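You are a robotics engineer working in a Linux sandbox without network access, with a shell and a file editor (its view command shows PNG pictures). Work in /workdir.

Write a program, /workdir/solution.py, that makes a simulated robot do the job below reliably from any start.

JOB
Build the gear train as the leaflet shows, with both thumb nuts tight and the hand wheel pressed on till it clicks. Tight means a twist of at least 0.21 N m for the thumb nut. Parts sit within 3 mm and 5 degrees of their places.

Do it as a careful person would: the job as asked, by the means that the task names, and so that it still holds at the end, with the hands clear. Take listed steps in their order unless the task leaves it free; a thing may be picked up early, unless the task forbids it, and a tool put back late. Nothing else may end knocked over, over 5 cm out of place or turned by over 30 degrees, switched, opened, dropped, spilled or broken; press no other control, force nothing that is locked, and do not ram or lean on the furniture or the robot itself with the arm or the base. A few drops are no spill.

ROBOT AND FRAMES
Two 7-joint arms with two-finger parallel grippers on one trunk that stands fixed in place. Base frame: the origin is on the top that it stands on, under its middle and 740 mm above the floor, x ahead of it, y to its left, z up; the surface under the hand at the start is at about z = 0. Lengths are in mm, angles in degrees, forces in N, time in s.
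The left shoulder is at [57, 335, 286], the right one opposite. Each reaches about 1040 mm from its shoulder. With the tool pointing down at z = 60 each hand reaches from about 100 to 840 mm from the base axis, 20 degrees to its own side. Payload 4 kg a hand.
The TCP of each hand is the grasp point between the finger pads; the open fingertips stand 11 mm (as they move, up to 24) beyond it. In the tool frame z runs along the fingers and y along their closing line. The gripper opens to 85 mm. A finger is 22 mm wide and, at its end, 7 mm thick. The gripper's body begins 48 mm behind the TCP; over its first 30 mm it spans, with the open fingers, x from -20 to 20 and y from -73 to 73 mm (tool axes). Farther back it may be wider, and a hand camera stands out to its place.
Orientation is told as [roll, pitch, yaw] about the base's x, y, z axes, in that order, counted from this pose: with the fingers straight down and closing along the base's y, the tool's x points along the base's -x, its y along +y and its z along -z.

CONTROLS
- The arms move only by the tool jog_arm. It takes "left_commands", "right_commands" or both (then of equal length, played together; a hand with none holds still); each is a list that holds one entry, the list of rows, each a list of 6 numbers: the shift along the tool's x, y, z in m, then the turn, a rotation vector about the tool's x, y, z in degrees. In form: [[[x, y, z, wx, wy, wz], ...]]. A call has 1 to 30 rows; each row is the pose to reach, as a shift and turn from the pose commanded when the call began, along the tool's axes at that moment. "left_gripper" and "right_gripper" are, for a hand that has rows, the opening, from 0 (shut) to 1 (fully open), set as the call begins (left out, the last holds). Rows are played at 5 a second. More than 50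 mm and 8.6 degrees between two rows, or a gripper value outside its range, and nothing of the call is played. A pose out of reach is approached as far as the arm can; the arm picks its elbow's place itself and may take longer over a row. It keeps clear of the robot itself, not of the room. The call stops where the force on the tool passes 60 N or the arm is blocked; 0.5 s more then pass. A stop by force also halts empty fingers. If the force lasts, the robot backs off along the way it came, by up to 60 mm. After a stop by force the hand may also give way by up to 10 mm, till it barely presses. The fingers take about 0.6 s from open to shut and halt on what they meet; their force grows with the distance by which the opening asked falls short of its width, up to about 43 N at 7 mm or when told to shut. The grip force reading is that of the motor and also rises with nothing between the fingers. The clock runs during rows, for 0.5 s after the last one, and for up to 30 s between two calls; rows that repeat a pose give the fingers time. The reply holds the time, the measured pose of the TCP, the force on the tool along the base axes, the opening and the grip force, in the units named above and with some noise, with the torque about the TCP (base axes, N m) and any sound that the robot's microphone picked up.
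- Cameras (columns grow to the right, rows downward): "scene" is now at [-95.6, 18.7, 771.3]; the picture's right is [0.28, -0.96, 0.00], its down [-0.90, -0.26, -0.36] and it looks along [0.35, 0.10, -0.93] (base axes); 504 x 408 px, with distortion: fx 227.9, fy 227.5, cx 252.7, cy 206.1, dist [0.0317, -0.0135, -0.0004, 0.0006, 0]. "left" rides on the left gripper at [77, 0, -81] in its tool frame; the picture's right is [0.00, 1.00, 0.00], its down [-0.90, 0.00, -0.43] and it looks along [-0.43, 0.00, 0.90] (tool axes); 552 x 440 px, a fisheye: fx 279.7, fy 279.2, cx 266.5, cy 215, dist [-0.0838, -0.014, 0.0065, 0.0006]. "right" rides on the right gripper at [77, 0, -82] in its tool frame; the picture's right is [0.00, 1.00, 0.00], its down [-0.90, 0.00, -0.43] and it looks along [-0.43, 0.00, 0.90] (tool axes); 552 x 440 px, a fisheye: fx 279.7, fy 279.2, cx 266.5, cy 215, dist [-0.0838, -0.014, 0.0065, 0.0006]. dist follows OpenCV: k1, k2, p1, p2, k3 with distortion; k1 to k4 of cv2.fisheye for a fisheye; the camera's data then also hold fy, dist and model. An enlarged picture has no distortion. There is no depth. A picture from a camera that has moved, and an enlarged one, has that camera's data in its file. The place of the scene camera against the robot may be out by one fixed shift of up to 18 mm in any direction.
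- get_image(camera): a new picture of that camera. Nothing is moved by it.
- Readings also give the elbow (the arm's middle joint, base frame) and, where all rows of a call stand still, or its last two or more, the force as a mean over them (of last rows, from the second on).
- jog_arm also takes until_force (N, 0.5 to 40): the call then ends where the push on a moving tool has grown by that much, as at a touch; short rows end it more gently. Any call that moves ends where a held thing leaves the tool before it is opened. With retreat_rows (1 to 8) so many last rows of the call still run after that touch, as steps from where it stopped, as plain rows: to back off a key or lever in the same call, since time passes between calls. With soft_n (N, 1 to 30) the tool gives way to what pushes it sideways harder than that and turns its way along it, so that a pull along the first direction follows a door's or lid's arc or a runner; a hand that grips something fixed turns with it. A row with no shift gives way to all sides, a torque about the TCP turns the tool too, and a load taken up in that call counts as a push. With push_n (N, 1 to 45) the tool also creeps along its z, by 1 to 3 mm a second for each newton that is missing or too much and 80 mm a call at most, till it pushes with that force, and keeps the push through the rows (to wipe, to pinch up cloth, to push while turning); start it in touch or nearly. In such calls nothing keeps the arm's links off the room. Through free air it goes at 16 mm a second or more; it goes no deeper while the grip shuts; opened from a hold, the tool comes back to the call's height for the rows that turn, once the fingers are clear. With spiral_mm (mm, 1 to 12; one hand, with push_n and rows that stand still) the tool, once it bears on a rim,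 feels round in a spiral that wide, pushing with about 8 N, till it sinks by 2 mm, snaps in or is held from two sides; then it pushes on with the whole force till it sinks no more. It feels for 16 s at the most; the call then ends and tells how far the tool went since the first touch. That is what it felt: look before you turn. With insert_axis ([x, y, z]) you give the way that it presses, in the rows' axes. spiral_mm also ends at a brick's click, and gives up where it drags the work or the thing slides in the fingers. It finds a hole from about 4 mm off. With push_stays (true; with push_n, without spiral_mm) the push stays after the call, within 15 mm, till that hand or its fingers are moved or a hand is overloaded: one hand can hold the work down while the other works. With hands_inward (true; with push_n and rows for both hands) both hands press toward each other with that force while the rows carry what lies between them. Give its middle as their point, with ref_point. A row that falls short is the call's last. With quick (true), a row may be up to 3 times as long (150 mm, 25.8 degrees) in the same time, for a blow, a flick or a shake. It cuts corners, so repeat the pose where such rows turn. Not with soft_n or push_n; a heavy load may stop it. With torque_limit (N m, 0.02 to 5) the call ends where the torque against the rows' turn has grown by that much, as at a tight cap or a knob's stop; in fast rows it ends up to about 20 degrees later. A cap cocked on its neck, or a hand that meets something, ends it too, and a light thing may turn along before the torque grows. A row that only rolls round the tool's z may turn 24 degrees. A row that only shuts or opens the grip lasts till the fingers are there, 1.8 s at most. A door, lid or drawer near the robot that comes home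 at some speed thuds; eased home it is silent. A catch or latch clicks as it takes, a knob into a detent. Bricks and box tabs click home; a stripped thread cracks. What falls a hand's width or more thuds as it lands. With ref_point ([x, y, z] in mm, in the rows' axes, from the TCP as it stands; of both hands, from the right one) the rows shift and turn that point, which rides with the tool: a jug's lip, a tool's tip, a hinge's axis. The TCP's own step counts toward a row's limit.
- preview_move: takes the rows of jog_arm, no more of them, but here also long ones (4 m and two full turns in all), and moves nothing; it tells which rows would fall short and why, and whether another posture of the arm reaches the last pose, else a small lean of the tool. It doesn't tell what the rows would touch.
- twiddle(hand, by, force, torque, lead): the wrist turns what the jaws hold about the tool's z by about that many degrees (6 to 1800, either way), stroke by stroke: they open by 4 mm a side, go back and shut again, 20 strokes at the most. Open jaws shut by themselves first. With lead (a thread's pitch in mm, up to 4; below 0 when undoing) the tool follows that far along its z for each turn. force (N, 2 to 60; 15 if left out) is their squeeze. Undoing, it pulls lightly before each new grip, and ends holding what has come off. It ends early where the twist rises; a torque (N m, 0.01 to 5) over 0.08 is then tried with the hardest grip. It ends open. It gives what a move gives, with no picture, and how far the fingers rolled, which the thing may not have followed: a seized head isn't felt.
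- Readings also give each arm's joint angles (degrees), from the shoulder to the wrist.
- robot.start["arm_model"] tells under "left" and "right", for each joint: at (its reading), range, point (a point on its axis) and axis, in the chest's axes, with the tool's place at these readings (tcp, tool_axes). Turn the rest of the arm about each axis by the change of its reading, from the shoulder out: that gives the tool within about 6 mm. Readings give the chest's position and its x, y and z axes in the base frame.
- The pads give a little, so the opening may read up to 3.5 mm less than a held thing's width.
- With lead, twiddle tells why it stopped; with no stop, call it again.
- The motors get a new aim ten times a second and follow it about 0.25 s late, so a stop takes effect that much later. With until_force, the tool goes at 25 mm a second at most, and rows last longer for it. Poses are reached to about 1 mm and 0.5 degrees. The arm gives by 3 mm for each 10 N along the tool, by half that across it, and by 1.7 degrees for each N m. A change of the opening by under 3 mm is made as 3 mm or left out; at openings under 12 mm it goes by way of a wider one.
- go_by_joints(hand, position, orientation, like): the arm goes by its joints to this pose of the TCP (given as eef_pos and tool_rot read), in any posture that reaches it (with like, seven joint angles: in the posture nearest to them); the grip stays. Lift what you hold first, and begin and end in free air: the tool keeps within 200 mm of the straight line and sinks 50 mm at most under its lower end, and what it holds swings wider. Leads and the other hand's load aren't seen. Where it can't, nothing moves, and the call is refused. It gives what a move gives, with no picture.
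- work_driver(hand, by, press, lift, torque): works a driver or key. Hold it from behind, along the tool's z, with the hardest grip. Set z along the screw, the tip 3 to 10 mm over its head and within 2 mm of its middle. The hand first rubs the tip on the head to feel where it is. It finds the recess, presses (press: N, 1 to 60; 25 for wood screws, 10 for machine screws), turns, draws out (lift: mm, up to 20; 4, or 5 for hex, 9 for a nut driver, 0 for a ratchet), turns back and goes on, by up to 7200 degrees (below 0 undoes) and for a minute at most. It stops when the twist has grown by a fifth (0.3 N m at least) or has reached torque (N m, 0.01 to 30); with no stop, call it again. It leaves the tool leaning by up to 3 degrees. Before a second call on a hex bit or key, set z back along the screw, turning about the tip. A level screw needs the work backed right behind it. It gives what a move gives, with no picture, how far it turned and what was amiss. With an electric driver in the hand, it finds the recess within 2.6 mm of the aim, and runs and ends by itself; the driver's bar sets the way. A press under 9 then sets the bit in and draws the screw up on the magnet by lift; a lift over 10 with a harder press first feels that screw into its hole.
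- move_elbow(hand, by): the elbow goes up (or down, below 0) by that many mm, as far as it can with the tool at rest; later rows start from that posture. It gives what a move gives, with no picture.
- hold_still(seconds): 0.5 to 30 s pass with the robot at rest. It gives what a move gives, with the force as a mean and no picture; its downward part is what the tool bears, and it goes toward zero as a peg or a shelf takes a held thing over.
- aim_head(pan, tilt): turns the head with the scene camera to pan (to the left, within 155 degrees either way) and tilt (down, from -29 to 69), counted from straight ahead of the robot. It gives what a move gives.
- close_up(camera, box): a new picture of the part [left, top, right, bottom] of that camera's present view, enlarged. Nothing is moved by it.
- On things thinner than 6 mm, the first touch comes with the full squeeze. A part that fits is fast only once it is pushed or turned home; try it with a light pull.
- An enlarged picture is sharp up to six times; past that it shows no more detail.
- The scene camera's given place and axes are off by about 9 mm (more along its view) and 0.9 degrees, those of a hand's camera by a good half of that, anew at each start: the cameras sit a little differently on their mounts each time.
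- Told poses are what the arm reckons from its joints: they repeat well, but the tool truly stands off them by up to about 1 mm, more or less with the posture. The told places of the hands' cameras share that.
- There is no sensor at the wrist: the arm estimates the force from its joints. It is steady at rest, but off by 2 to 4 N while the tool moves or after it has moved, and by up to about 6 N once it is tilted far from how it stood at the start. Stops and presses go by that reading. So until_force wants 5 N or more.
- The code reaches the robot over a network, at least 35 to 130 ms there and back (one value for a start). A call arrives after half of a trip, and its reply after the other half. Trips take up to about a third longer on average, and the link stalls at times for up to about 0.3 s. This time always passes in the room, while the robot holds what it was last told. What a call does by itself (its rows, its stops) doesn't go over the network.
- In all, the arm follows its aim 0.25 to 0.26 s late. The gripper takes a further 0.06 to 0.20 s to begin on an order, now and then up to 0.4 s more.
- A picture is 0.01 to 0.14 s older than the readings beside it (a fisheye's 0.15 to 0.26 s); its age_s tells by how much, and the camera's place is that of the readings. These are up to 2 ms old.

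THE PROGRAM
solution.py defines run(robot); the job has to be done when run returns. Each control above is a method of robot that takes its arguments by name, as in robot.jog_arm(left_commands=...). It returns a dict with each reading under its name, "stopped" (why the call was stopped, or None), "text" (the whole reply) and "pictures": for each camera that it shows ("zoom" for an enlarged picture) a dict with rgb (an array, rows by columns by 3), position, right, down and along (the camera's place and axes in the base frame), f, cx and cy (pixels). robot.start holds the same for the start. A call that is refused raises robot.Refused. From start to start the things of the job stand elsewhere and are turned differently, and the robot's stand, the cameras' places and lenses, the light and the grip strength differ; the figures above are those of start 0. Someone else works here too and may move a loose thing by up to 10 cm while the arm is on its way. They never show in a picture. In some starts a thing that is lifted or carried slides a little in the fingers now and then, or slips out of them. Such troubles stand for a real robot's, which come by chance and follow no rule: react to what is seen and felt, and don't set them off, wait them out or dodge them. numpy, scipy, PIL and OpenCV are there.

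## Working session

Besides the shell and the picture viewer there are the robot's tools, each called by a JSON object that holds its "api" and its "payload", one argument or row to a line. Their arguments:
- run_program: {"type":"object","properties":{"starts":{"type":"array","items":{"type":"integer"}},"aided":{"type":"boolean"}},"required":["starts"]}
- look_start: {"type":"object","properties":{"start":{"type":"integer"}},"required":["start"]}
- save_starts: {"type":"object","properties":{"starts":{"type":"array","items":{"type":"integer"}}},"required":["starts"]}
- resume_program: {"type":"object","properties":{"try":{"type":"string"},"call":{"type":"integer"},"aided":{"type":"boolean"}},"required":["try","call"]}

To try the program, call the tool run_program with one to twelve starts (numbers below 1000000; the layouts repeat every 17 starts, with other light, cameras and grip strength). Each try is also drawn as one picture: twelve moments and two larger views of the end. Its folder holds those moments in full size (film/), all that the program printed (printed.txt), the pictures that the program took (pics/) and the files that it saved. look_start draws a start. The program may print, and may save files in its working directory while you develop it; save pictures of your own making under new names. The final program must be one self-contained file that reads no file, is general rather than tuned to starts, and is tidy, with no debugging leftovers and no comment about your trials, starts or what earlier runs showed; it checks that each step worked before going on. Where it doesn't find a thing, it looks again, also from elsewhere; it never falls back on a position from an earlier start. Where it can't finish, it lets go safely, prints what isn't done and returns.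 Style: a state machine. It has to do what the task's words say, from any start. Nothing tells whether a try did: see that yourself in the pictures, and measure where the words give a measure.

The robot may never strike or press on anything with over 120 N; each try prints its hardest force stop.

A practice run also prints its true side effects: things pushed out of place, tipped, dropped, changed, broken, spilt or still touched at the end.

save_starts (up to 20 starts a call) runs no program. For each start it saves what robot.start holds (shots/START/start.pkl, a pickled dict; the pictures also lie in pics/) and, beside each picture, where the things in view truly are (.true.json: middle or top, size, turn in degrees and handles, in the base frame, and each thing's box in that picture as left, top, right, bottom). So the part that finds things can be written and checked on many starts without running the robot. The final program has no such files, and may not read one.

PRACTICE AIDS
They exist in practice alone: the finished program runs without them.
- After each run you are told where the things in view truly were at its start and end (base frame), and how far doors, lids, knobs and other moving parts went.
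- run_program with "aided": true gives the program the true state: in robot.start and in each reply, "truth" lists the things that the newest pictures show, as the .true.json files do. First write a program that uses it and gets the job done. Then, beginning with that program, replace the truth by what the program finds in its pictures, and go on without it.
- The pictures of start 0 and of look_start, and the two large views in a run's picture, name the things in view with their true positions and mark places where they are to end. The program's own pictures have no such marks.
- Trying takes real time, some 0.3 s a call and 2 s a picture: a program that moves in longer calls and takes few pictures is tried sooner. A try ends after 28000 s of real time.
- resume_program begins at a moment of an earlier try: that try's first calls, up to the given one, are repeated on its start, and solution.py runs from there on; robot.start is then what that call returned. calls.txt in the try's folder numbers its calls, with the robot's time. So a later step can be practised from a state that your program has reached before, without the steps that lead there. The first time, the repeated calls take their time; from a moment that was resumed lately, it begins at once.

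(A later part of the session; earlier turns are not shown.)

{"api": "run_program", "payload": {
  "starts": [227,228,229,230,231,232,233,234,240,241],
  "aided": true
}}

```text
start 227: the program ran to its end; ended at 1947 s after 1259 calls; force stops 0; side effects: none; picture: runs/036_start227/film.png
truly, at the start (base frame, mm): red gear middle [170.0, 12.0, 20.0], turned -139.0 degrees; yellow gear middle [136.0, 109.0, 20.0], turned -8.0 degrees; green gear middle [112.0, -138.0, 15.0], turned 133.0 degrees; short spacer middle [295.0, 3.0, 5.0], turned 40.0 degrees; blue pinion middle [419.0, -112.0, 32.0], turned 53.0 degrees; long pillar middle [287.0, -352.0, 21.0], turned 14.0 degrees; long pillar middle [502.0, -244.0, 21.0], turned 163.0 degrees; bearing bridge middle [361.0, -134.0, 19.0], turned -45.0 degrees; thumb nut middle [376.0, -324.0, 8.0], turned -39.0 degrees; thumb nut middle [198.0, -261.0, 8.0], turned -158.0 degrees; hand wheel middle [445.0, -514.0, 11.0], turned 26.0 degrees; leaflet middle [501.0, 6.0, 133.0], turned -45.0 degrees; cordless heat gun power switch middle [738.0, 199.0, 195.0], turned to -12.0 degrees (shut -12.0, open 12.0); cordless heat gun middle [779.0, 180.0, 99.0], turned -25.0 degrees
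truly, at the end (base frame, mm): red gear middle [262.0, -156.0, 32.0], turned 19.0 degrees; yellow gear middle [288.0, -182.0, 32.0], turned -103.0 degrees; green gear middle [313.0, -207.0, 35.0], turned -178.0 degrees; short spacer middle [300.0, -140.0, 17.0], turned -2.0 degrees; blue pinion middle [338.0, -233.0, 44.0], turned 94.0 degrees; long pillar middle [370.0, -264.0, 31.0], turned -2.0 degrees; long pillar middle [231.0, -125.0, 31.0], turned -70.0 degrees; bearing bridge middle [301.0, -194.0, 56.0], turned -45.0 degrees; thumb nut middle [231.0, -125.0, 74.0], turned 157.0 degrees; thumb nut middle [370.0, -264.0, 74.0], turned -55.0 degrees; hand wheel middle [338.0, -233.0, 77.0], turned 12.0 degrees
truly, parts that move: cordless heat gun power switch turns from -12 (shut) to 12 (open) degrees: -12 at the start, -12 to -12 on the way, -12 at the end
DROP red gear at [-165.   33.  136.]
E R E SLIDE red gear carry [-76.7 -18.   97.4] 0
red gear: the left arm was stopped in row 5 (left hand): the held thing left the tool
E yellow gear: the right arm was stopped in row 4 (right hand): the held thing left the tool
E DROP short spacer at [-41.  50. 123.]
S E S E S E S E short spacer: it is nowhere to be seen
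S FAILED short spacer
E DROP long pillar at [  58. -119.  138.]
E E R DROP long pillar at [ 77. -62. 130.]
E M S E Mt E R E DROP thumb nut at [-68. -50. 124.]
E E M E R SLIDE thumb nut carry [-1.7  1.1 -0.3] 18
E calls 1025 cpu 90

start 228: the program ran to its end; ended at 1461 s after 1014 calls; force stops 0; side effects: none; picture: runs/036_start228/film.png
truly, at the start (base frame, mm): red gear middle [462.0, 255.0, 20.0], turned -41.0 degrees; yellow gear middle [167.0, 189.0, 20.0], turned -60.0 degrees; green gear middle [321.0, 301.0, 15.0], turned -167.0 degrees; short spacer middle [576.0, 302.0, 5.0], turned -73.0 degrees; blue pinion middle [2.0, -109.0, 32.0], turned -71.0 degrees; long pillar middle [227.0, -84.0, 21.0], turned 13.0 degrees; long pillar middle [381.0, 2.0, 21.0], turned -177.0 degrees; bearing bridge middle [361.0, 64.0, 19.0], turned -135.0 degrees; thumb nut middle [233.0, 228.0, 8.0], turned -50.0 degrees; thumb nut middle [111.0, 112.0, 8.0], turned -78.0 degrees; hand wheel middle [209.0, -179.0, 11.0], turned -114.0 degrees; leaflet middle [508.0, -68.0, 133.0], turned -134.0 degrees; cordless heat gun power switch middle [694.0, -314.0, 195.0], turned to -12.0 degrees (shut -12.0, open 12.0); cordless heat gun middle [675.0, -355.0, 99.0], turned -115.0 degrees; pliers middle [812.0, -104.0, 18.0], turned 45.0 degrees
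truly, at the end (base frame, mm): red gear middle [339.0, 162.0, 32.0], turned 26.0 degrees; yellow gear middle [314.0, 137.0, 32.0], turned -132.0 degrees; green gear middle [288.0, 111.0, 37.0], turned -177.0 degrees; short spacer middle [288.0, 111.0, 17.0], turned -12.0 degrees; long pillar middle [231.0, 54.0, 31.0], turned 98.0 degrees; long pillar middle [370.0, 193.0, 31.0], turned 64.0 degrees; bearing bridge middle [301.0, 123.0, 56.0], turned -135.0 degrees; thumb nut middle [231.0, 54.0, 74.0], turned 116.0 degrees; thumb nut middle [370.0, 193.0, 74.0], turned -126.0 degrees; hand wheel middle [262.0, 86.0, 77.0], turned 55.0 degrees; filament spool middle [283.0, -735.0, 33.0], turned 45.0 degrees
truly, parts that move: cordless heat gun power switch turns from -12 (shut) to 12 (open) degrees: -12 at the start, -12 to -12 on the way, -12 at the end
DROP red gear at [-191.   21.  136.]
E SLIDE yellow gear carry [ -9.3 -45.5  97.9] 0
yellow gear: the right arm was stopped in row 4 (right hand): the held thing left the tool
E SLIDE green gear carry [ -3.4 -58.4  97.3] 0
green gear: the left arm was stopped in row 3 (left hand): the held thing left the tool
E DROP blue pinion at [299.  19. 164.]
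E R E DROP long pillar at [162.  59. 137.]
E R E DROP thumb nut at [-72. -45. 124.]
E E R DROP hand wheel at [118.  42. 127.]
E R E R E calls 782 cpu 45

start 229: the program ran to its end; ended at 1631 s after 1532 calls; force stops 0; side effects: none; picture: runs/036_start229/film.png
truly, at the start (base frame, mm): red gear middle [467.0, 246.0, 20.0], turned -90.0 degrees; yellow gear middle [352.0, 276.0, 20.0], turned 71.0 degrees; green gear middle [164.0, 104.0, 15.0], turned 132.0 degrees; short spacer middle [649.0, 197.0, 5.0], turned 16.0 degrees; blue pinion middle [208.0, 150.0, 32.0], turned -31.0 degrees; long pillar middle [26.0, -81.0, 21.0], turned 120.0 degrees; long pillar middle [131.0, 26.0, 21.0], turned -67.0 degrees; bearing bridge middle [361.0, 64.0, 19.0], turned -135.0 degrees; thumb nut middle [241.0, -138.0, 8.0], turned -116.0 degrees; thumb nut middle [290.0, -89.0, 8.0], turned -94.0 degrees; hand wheel middle [30.0, -206.0, 11.0], turned 131.0 degrees; leaflet middle [506.0, -79.0, 133.0], turned -136.0 degrees; cordless heat gun power switch middle [694.0, -314.0, 195.0], turned to -12.0 degrees (shut -12.0, open 12.0)
truly, at the end (base frame, mm): red gear middle [339.0, 162.0, 32.0], turned 168.0 degrees; yellow gear middle [313.0, 137.0, 32.0], turned -56.0 degrees; green gear middle [288.0, 111.0, 37.0], turned 102.0 degrees; short spacer middle [288.0, 111.0, 17.0], turned -147.0 degrees; blue pinion middle [262.0, 85.0, 44.0], turned 129.0 degrees; long pillar middle [231.0, 54.0, 31.0], turned 178.0 degrees; long pillar middle [370.0, 193.0, 31.0], turned 70.0 degrees; bearing bridge middle [301.0, 124.0, 56.0], turned -135.0 degrees; thumb nut middle [300.0, -74.0, 13.0], turned -62.0 degrees; thumb nut middle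 [370.0, 193.0, 74.0], turned -156.0 degrees; hand wheel middle [30.0, -206.0, 11.0], turned 131.0 degrees; leaflet middle [511.0, -85.0, 133.0], turned -135.0 degrees; filament spool middle [283.0, -735.0, 33.0], turned 45.0 degrees
truly, parts that move: cordless heat gun power switch turns from -12 (shut) to 12 (open) degrees: -12 at the start, -12 to -12 on the way, -12 at the end
SLIDE red gear carry [89.5  0.8 95.5] 106
red gear: the left arm was stopped in row 6 (left hand): the held thing left the tool
E R S E R E S DROP yellow gear at [-68.  -3. 144.]
E yellow gear: no arm can take the yellow gear
yellow gear: no arm can take the yellow gear
R E SLIDE yellow gear seat [-0.4  0.6 -6.6] 0
DROP short spacer at [-80.  96. 124.]
E R E E DROP blue pinion at [ 51. -41. 164.]
E M E R E DROP long pillar at [299. -16. 139.]
E M SLIDE long pillar carry [-34.1 -15.6  95.5] 88
long pillar: the left arm was stopped in row 8 (left hand): the held thing left the tool
E R E DROP thumb nut at [148.  55. 124.]
E R thumb nut: the left arm fell short
R thumb nut: the right arm was stopped in row 6 (right hand): the held thing left the tool
E R thumb nut: the fingers met something on the way down
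R thumb nut: no clear way for the left arm
FAILED thumb nut
While clearing the hands: the left arm fell short
Not done: thumb nut, hand wheel
calls 925 cpu 74

start 230: the program ran to its end; ended at 64 s after 74 calls; force stops 0; side effects: none; picture: runs/036_start230/film.png
truly, at the start (base frame, mm): red gear middle [158.0, 223.0, 20.0], turned -38.0 degrees; yellow gear middle [384.0, 184.0, 20.0], turned 23.0 degrees; green gear middle [477.0, 246.0, 15.0], turned 128.0 degrees; short spacer middle [289.0, 264.0, 5.0], turned 56.0 degrees; blue pinion middle [179.0, 160.0, 32.0], turned 38.0 degrees; long pillar middle [272.0, -106.0, 21.0], turned -38.0 degrees; long pillar middle [185.0, -149.0, 21.0], turned 96.0 degrees; bearing bridge middle [290.0, -7.0, 19.0], turned -135.0 degrees; thumb nut middle [148.0, -239.0, 8.0], turned -17.0 degrees; thumb nut middle [-3.0, -268.0, 8.0], turned -29.0 degrees; hand wheel middle [64.0, 62.0, 11.0], turned -118.0 degrees; leaflet middle [436.0, -129.0, 133.0], turned -133.0 degrees; cordless heat gun power switch middle [623.0, -385.0, 195.0], turned to -12.0 degrees (shut -12.0, open 12.0); cordless heat gun middle [605.0, -426.0, 99.0], turned -115.0 degrees; pliers middle [741.0, -175.0, 18.0], turned 45.0 degrees
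truly, at the end (base frame, mm): red gear middle [158.0, 223.0, 20.0], turned -38.0 degrees; yellow gear middle [384.0, 184.0, 20.0], turned 23.0 degrees; green gear middle [477.0, 246.0, 15.0], turned 128.0 degrees; short spacer middle [289.0, 264.0, 5.0], turned 56.0 degrees; blue pinion middle [179.0, 160.0, 32.0], turned 38.0 degrees; long pillar middle [272.0, -106.0, 21.0], turned -38.0 degrees; long pillar middle [185.0, -149.0, 21.0], turned 96.0 degrees; bearing bridge middle [290.0, -7.0, 19.0], turned -135.0 degrees; thumb nut middle [148.0, -239.0, 8.0], turned -17.0 degrees; thumb nut middle [-3.0, -268.0, 8.0], turned -29.0 degrees; hand wheel middle [64.0, 62.0, 11.0], turned -118.0 degrees; leaflet middle [436.0, -129.0, 133.0], turned -133.0 degrees; cordless heat gun power switch middle [623.0, -385.0, 195.0], turned to -12.0 degrees (shut -12.0, open 12.0); cordless heat gun middle [605.0, -426.0, 99.0], turned -115.0 degrees; pliers middle [741.0, -175.0, 18.0], turned 45.0 degrees
truly, parts that move: cordless heat gun power switch turns from -12 (shut) to 12 (open) degrees: -12 at the start, -12 to -12 on the way, -12 at the end

red gear: the left arm fell short
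red gear: the left arm fell short
FAILED red gear
yellow gear: the left arm fell short
yellow gear: the left arm fell short
yellow gear: the left arm fell short
yellow gear: the left arm fell short
yellow gear: the left arm fell short
yellow gear: the left arm fell short
yellow gear: the left arm fell short
yellow gear: the left arm fell short
yellow gear: the left arm fell short
yellow gear: the left arm fell short
yellow gear: the left arm fell short
yellow gear: the left arm fell short
FAILED yellow gear
short spacer: the left arm fell short
short spacer: the left arm fell short
short spacer: the left arm fell short
short spacer: the left arm fell short
short spacer: the left arm fell short
short spacer: the left arm fell short
short spacer: the left arm fell short
short spacer: the left arm fell short
short spacer: the left arm fell short
short spacer: the left arm fell short
short spacer: the left arm fell short
short spacer: the left arm fell short
FAILED short spacer
green gear: the left arm fell short
green gear: the left arm fell short
green gear: the left arm fell short
green gear: the left arm fell short
green gear: the left arm fell short
green gear: the left arm fell short
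green gear: the left arm fell short
green gear: the left arm fell short
green gear: the left arm fell short
green gear: the left arm fell short
green gear: the left arm fell short
green gear: the left arm fell short
FAILED green gear
blue pinion: the left arm fell short
blue pinion: the left arm fell short
blue pinion: the left arm fell short
blue pinion: the left arm fell short
blue pinion: the left arm fell short
blue pinion: the left arm fell short
blue pinion: the left arm fell short
blue pinion: the left arm fell short
blue pinion: the left arm fell short
blue pinion: the left arm fell short
blue pinion: the left arm fell short
blue pinion: the left arm fell short
FAILED blue pinion
long pillar: the left arm fell short
long pillar: the left arm fell short
long pillar: the left arm fell short
long pillar: the left arm fell short
long pillar: the left arm fell short
long pillar: the left arm fell short
long pillar: the left arm fell short
long pillar: the left arm fell short
long pillar: the left arm fell short
long pillar: the left arm fell short
long pillar: the left arm fell short
long pillar: the left arm fell short
FAILED long pillar
Not done: long pillar, long pillar, bearing bridge, thumb nut, thumb nut, hand wheel
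calls 74 cpu 1

start 231: the program ran to its end; ended at 1785 s after 1149 calls; force stops 0; side effects: none; picture: runs/036_start231/film.png
truly, at the start (base frame, mm): red gear middle [502.0, 298.0, 20.0], turned 93.0 degrees; yellow gear middle [233.0, 219.0, 20.0], turned -130.0 degrees; green gear middle [238.0, 407.0, 15.0], turned -33.0 degrees; short spacer middle [498.0, 159.0, 5.0], turned 54.0 degrees; blue pinion middle [136.0, 41.0, 32.0], turned 164.0 degrees; long pillar middle [437.0, 53.0, 21.0], turned -146.0 degrees; long pillar middle [18.0, -114.0, 21.0], turned 17.0 degrees; bearing bridge middle [361.0, 64.0, 19.0], turned -135.0 degrees; thumb nut middle [254.0, -81.0, 8.0], turned -105.0 degrees; thumb nut middle [87.0, -27.0, 8.0], turned 71.0 degrees; hand wheel middle [199.0, -107.0, 11.0], turned 41.0 degrees; leaflet middle [501.0, -77.0, 133.0], turned -135.0 degrees
truly, at the end (base frame, mm): red gear middle [339.0, 162.0, 32.0], turned -54.0 degrees; yellow gear middle [313.0, 137.0, 32.0], turned 167.0 degrees; green gear middle [288.0, 111.0, 37.0], turned 19.0 degrees; short spacer middle [287.0, 111.0, 17.0], turned 55.0 degrees; blue pinion middle [262.0, 85.0, 44.0], turned -28.0 degrees; long pillar middle [369.0, 193.0, 31.0], turned -112.0 degrees; long pillar middle [231.0, 54.0, 31.0], turned 2.0 degrees; bearing bridge middle [301.0, 124.0, 56.0], turned -135.0 degrees; thumb nut middle [231.0, 54.0, 74.0], turned 160.0 degrees; thumb nut middle [370.0, 193.0, 74.0], turned 25.0 degrees; hand wheel middle [262.0, 85.0, 77.0], turned 93.0 degrees; filament spool middle [283.0, -735.0, 33.0], turned 45.0 degrees
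truly, parts that move: cordless heat gun power switch turns from -12 (shut) to 12 (open) degrees: -12 at the start, -12 to -12 on the way, -12 at the end
DROP red gear at [-171.   25.  137.]
E R S E R E yellow gear: the right arm was stopped in row 6 (right hand): the held thing left the tool
E DROP green gear at [ -88. -179.  145.]
E DROP blue pinion at [123. -34. 164.]
E M E R blue pinion: the left arm was stopped in row 19 (left hand): the held thing left the tool
E M E R E blue pinion: the right arm was stopped in row 5 (right hand): the held thing left the tool
E R blue pinion: it did not reach the table
E R E DROP thumb nut at [-99.   1. 124.]
E E E R E R R DROP hand wheel at [103.  24. 127.]
E calls 947 cpu 63

start 232: the program crashed; ended at 2441 s after 2000 calls; force stops 0; side effects: none; picture: runs/036_start232/film.png
truly, at the start (base frame, mm): red gear middle [122.0, 182.0, 20.0], turned 4.0 degrees; yellow gear middle [198.0, 262.0, 20.0], turned -30.0 degrees; green gear middle [313.0, 367.0, 15.0], turned -124.0 degrees; short spacer middle [400.0, 30.0, 5.0], turned 129.0 degrees; blue pinion middle [43.0, -180.0, 32.0], turned -162.0 degrees; long pillar middle [258.0, 217.0, 21.0], turned -69.0 degrees; long pillar middle [184.0, -25.0, 27.0], turned -92.0 degrees; bearing bridge middle [361.0, 64.0, 19.0], turned -135.0 degrees; thumb nut middle [365.0, -15.0, 8.0], turned -70.0 degrees; thumb nut middle [263.0, -201.0, 8.0], turned 24.0 degrees; hand wheel middle [98.0, 98.0, 11.0], turned -178.0 degrees; leaflet middle [514.0, -68.0, 133.0], turned -134.0 degrees; cordless heat gun power switch middle [694.0, -314.0, 195.0], turned to -12.0 degrees (shut -12.0, open 12.0)
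truly, at the end (base frame, mm): red gear middle [339.0, 162.0, 32.0], turned -26.0 degrees; yellow gear middle [313.0, 136.0, 32.0], turned 9.0 degrees; green gear middle [288.0, 111.0, 35.0], turned -98.0 degrees; short spacer middle [327.0, 139.0, 66.0], turned -169.0 degrees; blue pinion middle [263.0, 86.0, 44.0], turned -157.0 degrees; long pillar middle [231.0, 55.0, 31.0], turned 68.0 degrees; long pillar middle [370.0, 194.0, 31.0], turned 103.0 degrees; bearing bridge middle [301.0, 124.0, 56.0], turned -135.0 degrees; thumb nut middle [231.0, 54.0, 74.0], turned 39.0 degrees; thumb nut middle [370.0, 193.0, 74.0], turned -48.0 degrees; hand wheel middle [110.0, 20.0, 15.0], turned 172.0 degrees; leaflet middle [516.0, -69.0, 133.0], turned -134.0 degrees
truly, parts that move: cordless heat gun power switch turns from -12 (shut) to 12 (open) degrees: -12 at the start, -12 to -12 on the way, -12 at the end
pped in row 6 (left hand): the held thing left the tool
E R E DROP hand wheel at [125. -83. 128.]
E R hand wheel: the fingers closed to 35.7 mm
E R hand wheel: the fingers closed to 35.3 mm
E R hand wheel: the fingers closed to 35.7 mm
E R hand wheel: the fingers closed to 35.3 mm
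E R hand wheel: the fingers closed to 35.7 mm
calls 1331 cpu 118
Traceback (most recent call last):
  File "solution.py", line 2073, in run
    try: _run(robot)
         ~~~~^^^^^^^
  File "solution.py", line 2007, in run
    Builder(robot).run()
    ~~~~~~~~~~~~~~~~~~^^
  File "solution.py", line 2107, in _frun
    try: state=state()
               ~~~~~^^
  File "solution.py", line 2055, in g
    try: r=f(self)
           ~^^^^^^
  File "solution.py", line 1761, in examine
    self.eyes.examine(part, (
    ~~~~~~~~~~~~~~~~~^^^^^^^^
  File "solution.py", line 1596, in examine
    sights = list(itertools.islice(clear, 3))
  File "solution.py", line 1595, in <genexpr>
    clear = (sight for sight in sights if sight.share_seen(part.solids) > MOSTLY)
                                ^^^^^^
  File "solution.py", line 1594, in <genexpr>
    sights = (self.focus(sight, part.kind, but=part) for sight in sights)
                                                                  ^^^^^^
  File "solution.py", line 1762, in <genexpr>
    self.eyes.hand_sight(arm, round_it) for arm in bench.handiest(part.foot)
    ~~~~~~~~~~~~~~~~~~~~^^^^^^^^^^^^^^^
  File "solution.py", line 1476, in hand_sight
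    return self.sight(arm.side, arm.picture(points), arm.mount).without(fingers, 1.5)
                                ~~~~~~~~~~~^^^^^^^^
  File "solution.py", line 782, in picture
    self.link("hold_still", seconds=0.5)
    ~~~~~~~~~^^^^^^^^^^^^^^^^^^^^^^^^^^^
  File "solution.py", line 2022, in _logged
    if CUR['all']>CAP or _time.process_time()>900: raise RuntimeError('dev cap')
                                                   ^^^^^^^^^^^^^^^^^^^^^^^^^^^^^
RuntimeError: dev cap

start 233: the program ran to its end; ended at 1352 s after 1213 calls; force stops 0; side effects: none; picture: runs/036_start233/film.png
truly, at the start (base frame, mm): red gear middle [421.0, 345.0, 20.0], turned -49.0 degrees; yellow gear middle [459.0, 427.0, 20.0], turned -180.0 degrees; green gear middle [258.0, 262.0, 15.0], turned 114.0 degrees; short spacer middle [423.0, 266.0, 5.0], turned 136.0 degrees; blue pinion middle [187.0, 177.0, 32.0], turned -10.0 degrees; long pillar middle [102.0, 121.0, 21.0], turned 4.0 degrees; long pillar middle [366.0, -14.0, 21.0], turned -68.0 degrees; bearing bridge middle [361.0, 64.0, 19.0], turned -135.0 degrees; thumb nut middle [432.0, 49.0, 8.0], turned 48.0 degrees; thumb nut middle [283.0, -65.0, 8.0], turned -13.0 degrees; hand wheel middle [113.0, -3.0, 11.0], turned -171.0 degrees; leaflet middle [501.0, -77.0, 133.0], turned -135.0 degrees
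truly, at the end (base frame, mm): red gear middle [339.0, 162.0, 32.0], turned -2.0 degrees; yellow gear middle [313.0, 137.0, 32.0], turned -152.0 degrees; green gear middle [288.0, 111.0, 37.0], turned 80.0 degrees; short spacer middle [287.0, 111.0, 17.0], turned 33.0 degrees; blue pinion middle [262.0, 86.0, 44.0], turned -40.0 degrees; long pillar middle [231.0, 55.0, 31.0], turned -36.0 degrees; long pillar middle [370.0, 192.0, 31.0], turned -127.0 degrees; bearing bridge middle [361.0, 64.0, 19.0], turned -135.0 degrees; thumb nut middle [432.0, 49.0, 8.0], turned 48.0 degrees; thumb nut middle [283.0, -65.0, 8.0], turned -13.0 degrees; hand wheel middle [113.0, -3.0, 11.0], turned -171.0 degrees; filament spool middle [283.0, -735.0, 33.0], turned 45.0 degrees
truly, parts that move: cordless heat gun power switch turns from -12 (shut) to 12 (open) degrees: -12 at the start, -12 to -12 on the way, -12 at the end
DROP short spacer at [-116.    0.  124.]
E R E SLIDE long pillar align [-1.4 -1.5  0.3] 0
DROP long pillar at [ 98.   1. 137.]
S E S E E S E long pillar: the left arm fell short
long pillar: it is nowhere to be seen
S FAILED long pillar
Not done: long pillar, bearing bridge, thumb nut, thumb nut, hand wheel
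calls 660 cpu 107

start 234: the program ran to its end; ended at 1644 s after 1070 calls; force stops 0; side effects: none; picture: runs/036_start234/film.png
truly, at the start (base frame, mm): red gear middle [413.0, 397.0, 20.0], turned -112.0 degrees; yellow gear middle [524.0, 175.0, 20.0], turned -134.0 degrees; green gear middle [425.0, 261.0, 15.0], turned 136.0 degrees; short spacer middle [497.0, 238.0, 5.0], turned -7.0 degrees; blue pinion middle [107.0, -203.0, 32.0], turned -163.0 degrees; long pillar middle [267.0, -60.0, 21.0], turned 31.0 degrees; long pillar middle [144.0, -152.0, 21.0], turned -119.0 degrees; bearing bridge middle [361.0, 64.0, 19.0], turned -135.0 degrees; thumb nut middle [226.0, -97.0, 8.0], turned -119.0 degrees; thumb nut middle [123.0, 34.0, 8.0], turned -50.0 degrees; hand wheel middle [196.0, 163.0, 11.0], turned -32.0 degrees; leaflet middle [417.0, -105.0, 133.0], turned -137.0 degrees; cordless heat gun power switch middle [694.0, -314.0, 195.0], turned to -12.0 degrees (shut -12.0, open 12.0)
truly, at the end (base frame, mm): 
truly, parts that move: cordless heat gun power switch turns from -12 (shut) to 12 (open) degrees: -12 at the start, -12 to -12 on the way, -12 at the end
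DROP yellow gear at [-86.  46. 144.]
E S E Rt yellow gear: the fingers met something on the way down
E S E S E DROP short spacer at [-181.   54.  124.]
E DROP blue pinion at [188.  78. 164.]
E M E M E R E DROP long pillar at [ 81.  77. 138.]
E E Mt DROP long pillar at [ 66. 107. 122.]
E M E R E DROP thumb nut at [170. -57. 125.]
E E R R DROP thumb nut at [-128. -115.  126.]
E Rt calls 880 cpu 61

start 240: the program ran to its end; ended at 703 s after 617 calls; force stops 0; side effects: none; picture: runs/036_start240/film.png
truly, at the start (base frame, mm): red gear middle [514.0, 227.0, 20.0], turned -25.0 degrees; yellow gear middle [401.0, 408.0, 20.0], turned -168.0 degrees; green gear middle [157.0, 196.0, 15.0], turned -157.0 degrees; short spacer middle [314.0, 353.0, 5.0], turned 136.0 degrees; blue pinion middle [245.0, 154.0, 32.0], turned 101.0 degrees; long pillar middle [89.0, -19.0, 21.0], turned -178.0 degrees; long pillar middle [113.0, 118.0, 21.0], turned 18.0 degrees; bearing bridge middle [325.0, 28.0, 19.0], turned -135.0 degrees; thumb nut middle [212.0, -99.0, 8.0], turned 50.0 degrees; thumb nut middle [308.0, -58.0, 8.0], turned -179.0 degrees; hand wheel middle [171.0, -191.0, 11.0], turned 143.0 degrees; leaflet middle [465.0, -104.0, 133.0], turned -133.0 degrees; cordless heat gun power switch middle [659.0, -350.0, 195.0], turned to -12.0 degrees (shut -12.0, open 12.0)
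truly, at the end (base frame, mm): red gear middle [304.0, 126.0, 32.0], turned -18.0 degrees; yellow gear middle [278.0, 101.0, 32.0], turned 28.0 degrees; green gear middle [252.0, 76.0, 37.0], turned -176.0 degrees; short spacer middle [253.0, 76.0, 17.0], turned -103.0 degrees; blue pinion middle [300.0, 382.0, 13.0], turned -172.0 degrees; long pillar middle [89.0, -19.0, 21.0], turned -178.0 degrees; long pillar middle [113.0, 118.0, 21.0], turned 18.0 degrees; bearing bridge middle [325.0, 28.0, 19.0], turned -135.0 degrees; thumb nut middle [212.0, -99.0, 8.0], turned 50.0 degrees; thumb nut middle [308.0, -58.0, 8.0], turned -179.0 degrees; hand wheel middle [171.0, -191.0, 11.0], turned 143.0 degrees; filament spool middle [247.0, -771.0, 33.0], turned 45.0 degrees; build plate middle [439.0, -623.0, 20.0], turned 45.0 degrees
truly, parts that move: cordless heat gun power switch turns from -12 (shut) to 12 (open) degrees: -12 at the start, -12 to -12 on the way, -12 at the end
SLIDE red gear carry [-51.1 -48.3  94.5] 131
red gear: the left arm was stopped in row 10 (left hand): the held thing left the tool
E R red gear: jog_arm was refused: row 1 steps farther than a row can; nothing moved
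red gear: the right arm was stopped in row 15 (right hand): the arm was blocked (upper arm on something outside)
red gear: jog_arm was refused: row 1 steps farther than a row can; nothing moved
E DROP yellow gear at [-129.   -5.  144.]
E DROP short spacer at [-187. -107.  124.]
E R E E M DROP blue pinion at [-117. -119.  129.]
E R blue pinion: jog_arm was refused: row 1 steps farther than a row can; nothing moved
blue pinion: jog_arm was refused: row 1 steps farther than a row can; nothing moved
blue pinion: no clear way for the left arm
blue pinion: no clear way for the left arm
blue pinion: no clear way for the left arm
blue pinion: no clear way for the left arm
blue pinion: no clear way for the left arm
blue pinion: no clear way for the left arm
blue pinion: no clear way for the left arm
blue pinion: no clear way for the left arm
FAILED blue pinion
long pillar: no clear way for the left arm
long pillar: no clear way for the left arm
long pillar: no clear way for the left arm
long pillar: no clear way for the left arm
long pillar: no clear way for the left arm
long pillar: no clear way for the left arm
long pillar: no clear way for the left arm
long pillar: no clear way for the left arm
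long pillar: no clear way for the left arm
long pillar: no clear way for the left arm
long pillar: no clear way for the left arm
long pillar: no clear way for the left arm
FAILED long pillar
While clearing the hands: no clear way for the left arm
Not done: long pillar, long pillar, bearing bridge, thumb nut, thumb nut, hand wheel
calls 415 cpu 34

start 241: the program ran to its end; ended at 1742 s after 1218 calls; force stops 0; side effects: none; picture: runs/036_start241/film.png
truly, at the start (base frame, mm): red gear middle [330.0, 368.0, 20.0], turned -55.0 degrees; yellow gear middle [243.0, 577.0, 20.0], turned -163.0 degrees; green gear middle [227.0, 460.0, 15.0], turned -154.0 degrees; short spacer middle [138.0, 327.0, 5.0], turned -103.0 degrees; blue pinion middle [373.0, 96.0, 32.0], turned -89.0 degrees; long pillar middle [354.0, 305.0, 21.0], turned -85.0 degrees; long pillar middle [357.0, 140.0, 21.0], turned -163.0 degrees; bearing bridge middle [310.0, 200.0, 19.0], turned -90.0 degrees; thumb nut middle [48.0, 201.0, 8.0], turned -26.0 degrees; thumb nut middle [322.0, 5.0, 8.0], turned -163.0 degrees; hand wheel middle [171.0, -153.0, 11.0], turned -86.0 degrees; leaflet middle [510.0, 215.0, 133.0], turned -89.0 degrees
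truly, at the end (base frame, mm): red gear middle [293.0, 287.0, 20.0], turned -100.0 degrees; yellow gear middle [225.0, 218.0, 32.0], turned 42.0 degrees; green gear middle [225.0, 182.0, 37.0], turned 10.0 degrees; short spacer middle [225.0, 182.0, 17.0], turned -25.0 degrees; blue pinion middle [225.0, 146.0, 44.0], turned -56.0 degrees; long pillar middle [225.0, 102.0, 31.0], turned -154.0 degrees; long pillar middle [225.0, 298.0, 31.0], turned 138.0 degrees; bearing bridge middle [225.0, 200.0, 56.0], turned -90.0 degrees; thumb nut middle [225.0, 102.0, 74.0], turned -162.0 degrees; thumb nut middle [225.0, 298.0, 74.0], turned -119.0 degrees; hand wheel middle [225.0, 146.0, 77.0], turned -103.0 degrees; stepper driver middle [104.0, -770.0, 16.0], turned -90.0 degrees; stepper driver middle [156.0, -795.0, 16.0], turned 90.0 degrees; fan bridge middle [222.0, -805.0, 24.0], turned -90.0 degrees; stepper driver middle [104.0, -820.0, 16.0], turned 90.0 degrees; stepper driver middle [156.0, -845.0, 16.0], turned -90.0 degrees
truly, parts that move: cordless heat gun power switch turns from -12 (shut) to 12 (open) degrees: -12 at the start, -12 to -12 on the way, -12 at the end
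DROP red gear at [-65.   6. 138.]
S E red gear: the fingers closed to 0.0 mm
S E red gear: the fingers closed to 0.0 mm
S E red gear: the fingers closed to 0.0 mm
S E red gear: the fingers closed to 0.0 mm
S E red gear: the fingers closed to 0.0 mm
S E red gear: the fingers closed to 0.0 mm
FAILED red gear
E DROP yellow gear at [-194.  153.  145.]
E E DROP green gear at [-136.   40.  146.]
E E DROP long pillar at [-104.  109.  136.]
E E R DROP long pillar at [-257.  126.  132.]
E DROP thumb nut at [   5. -165.  124.]
E DROP thumb nut at [  13. -303.  124.]
E R E R E calls 1009 cpu 87
```

```bash
cd /workdir; wc -l src/*.py; ls runs | tail -20
```

```text
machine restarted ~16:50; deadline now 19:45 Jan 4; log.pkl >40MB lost
dev/fault.py (./mk.sh log dev/fault.py): drops parts on purpose; work/fake.replay(L,i) -> bench,eyes,sight
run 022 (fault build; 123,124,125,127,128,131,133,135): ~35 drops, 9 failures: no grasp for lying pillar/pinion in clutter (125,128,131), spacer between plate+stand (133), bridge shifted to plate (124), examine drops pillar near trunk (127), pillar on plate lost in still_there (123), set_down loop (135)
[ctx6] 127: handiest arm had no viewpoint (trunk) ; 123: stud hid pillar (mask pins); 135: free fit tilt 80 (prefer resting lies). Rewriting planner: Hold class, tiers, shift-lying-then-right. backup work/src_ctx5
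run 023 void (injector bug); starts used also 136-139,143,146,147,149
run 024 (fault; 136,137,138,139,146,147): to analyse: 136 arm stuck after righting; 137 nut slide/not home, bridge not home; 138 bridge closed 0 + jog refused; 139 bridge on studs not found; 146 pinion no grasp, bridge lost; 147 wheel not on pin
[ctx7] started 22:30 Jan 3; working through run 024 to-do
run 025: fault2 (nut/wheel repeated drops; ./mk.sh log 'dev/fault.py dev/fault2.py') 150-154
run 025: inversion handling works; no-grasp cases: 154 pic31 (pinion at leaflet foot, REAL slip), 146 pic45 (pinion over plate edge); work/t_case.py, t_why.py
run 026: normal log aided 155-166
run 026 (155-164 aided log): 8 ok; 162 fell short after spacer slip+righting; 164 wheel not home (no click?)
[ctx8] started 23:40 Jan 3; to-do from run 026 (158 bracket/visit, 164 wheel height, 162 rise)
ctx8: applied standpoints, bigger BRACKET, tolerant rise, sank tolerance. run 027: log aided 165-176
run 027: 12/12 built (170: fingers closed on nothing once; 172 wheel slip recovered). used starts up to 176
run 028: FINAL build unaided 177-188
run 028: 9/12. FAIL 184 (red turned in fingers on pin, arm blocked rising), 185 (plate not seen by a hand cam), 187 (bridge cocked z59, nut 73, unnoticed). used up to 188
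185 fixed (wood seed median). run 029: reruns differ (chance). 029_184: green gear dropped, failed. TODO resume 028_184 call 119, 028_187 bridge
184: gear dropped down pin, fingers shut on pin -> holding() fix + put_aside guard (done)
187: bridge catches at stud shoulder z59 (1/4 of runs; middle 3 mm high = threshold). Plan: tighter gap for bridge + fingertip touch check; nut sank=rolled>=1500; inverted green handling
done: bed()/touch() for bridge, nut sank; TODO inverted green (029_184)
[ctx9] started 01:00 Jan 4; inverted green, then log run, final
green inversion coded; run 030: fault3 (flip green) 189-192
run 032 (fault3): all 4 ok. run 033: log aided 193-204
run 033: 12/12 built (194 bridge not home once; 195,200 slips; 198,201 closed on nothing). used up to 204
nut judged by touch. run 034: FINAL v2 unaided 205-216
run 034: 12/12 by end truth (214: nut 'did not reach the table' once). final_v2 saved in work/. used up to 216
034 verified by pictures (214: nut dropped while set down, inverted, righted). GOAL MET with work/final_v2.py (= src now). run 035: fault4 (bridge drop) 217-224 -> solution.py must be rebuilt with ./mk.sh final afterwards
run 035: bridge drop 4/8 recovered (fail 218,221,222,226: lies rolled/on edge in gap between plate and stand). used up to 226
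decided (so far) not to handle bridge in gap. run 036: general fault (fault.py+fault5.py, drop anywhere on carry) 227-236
  265 src/10_model.py
   47 src/20_view.py
  233 src/25_sight.py
  243 src/30_arm.py
  212 src/40_room.py
  298 src/50_plan.py
  334 src/60_eyes.py
  375 src/70_task.py
 2007 total
034_start215
034_start216
035_start217
035_start218
035_start219
035_start220
035_start221
035_start222
035_start225
035_start226
036_start227
036_start228
036_start229
036_start230
036_start231
036_start232
036_start233
036_start234
036_start240
036_start241
```

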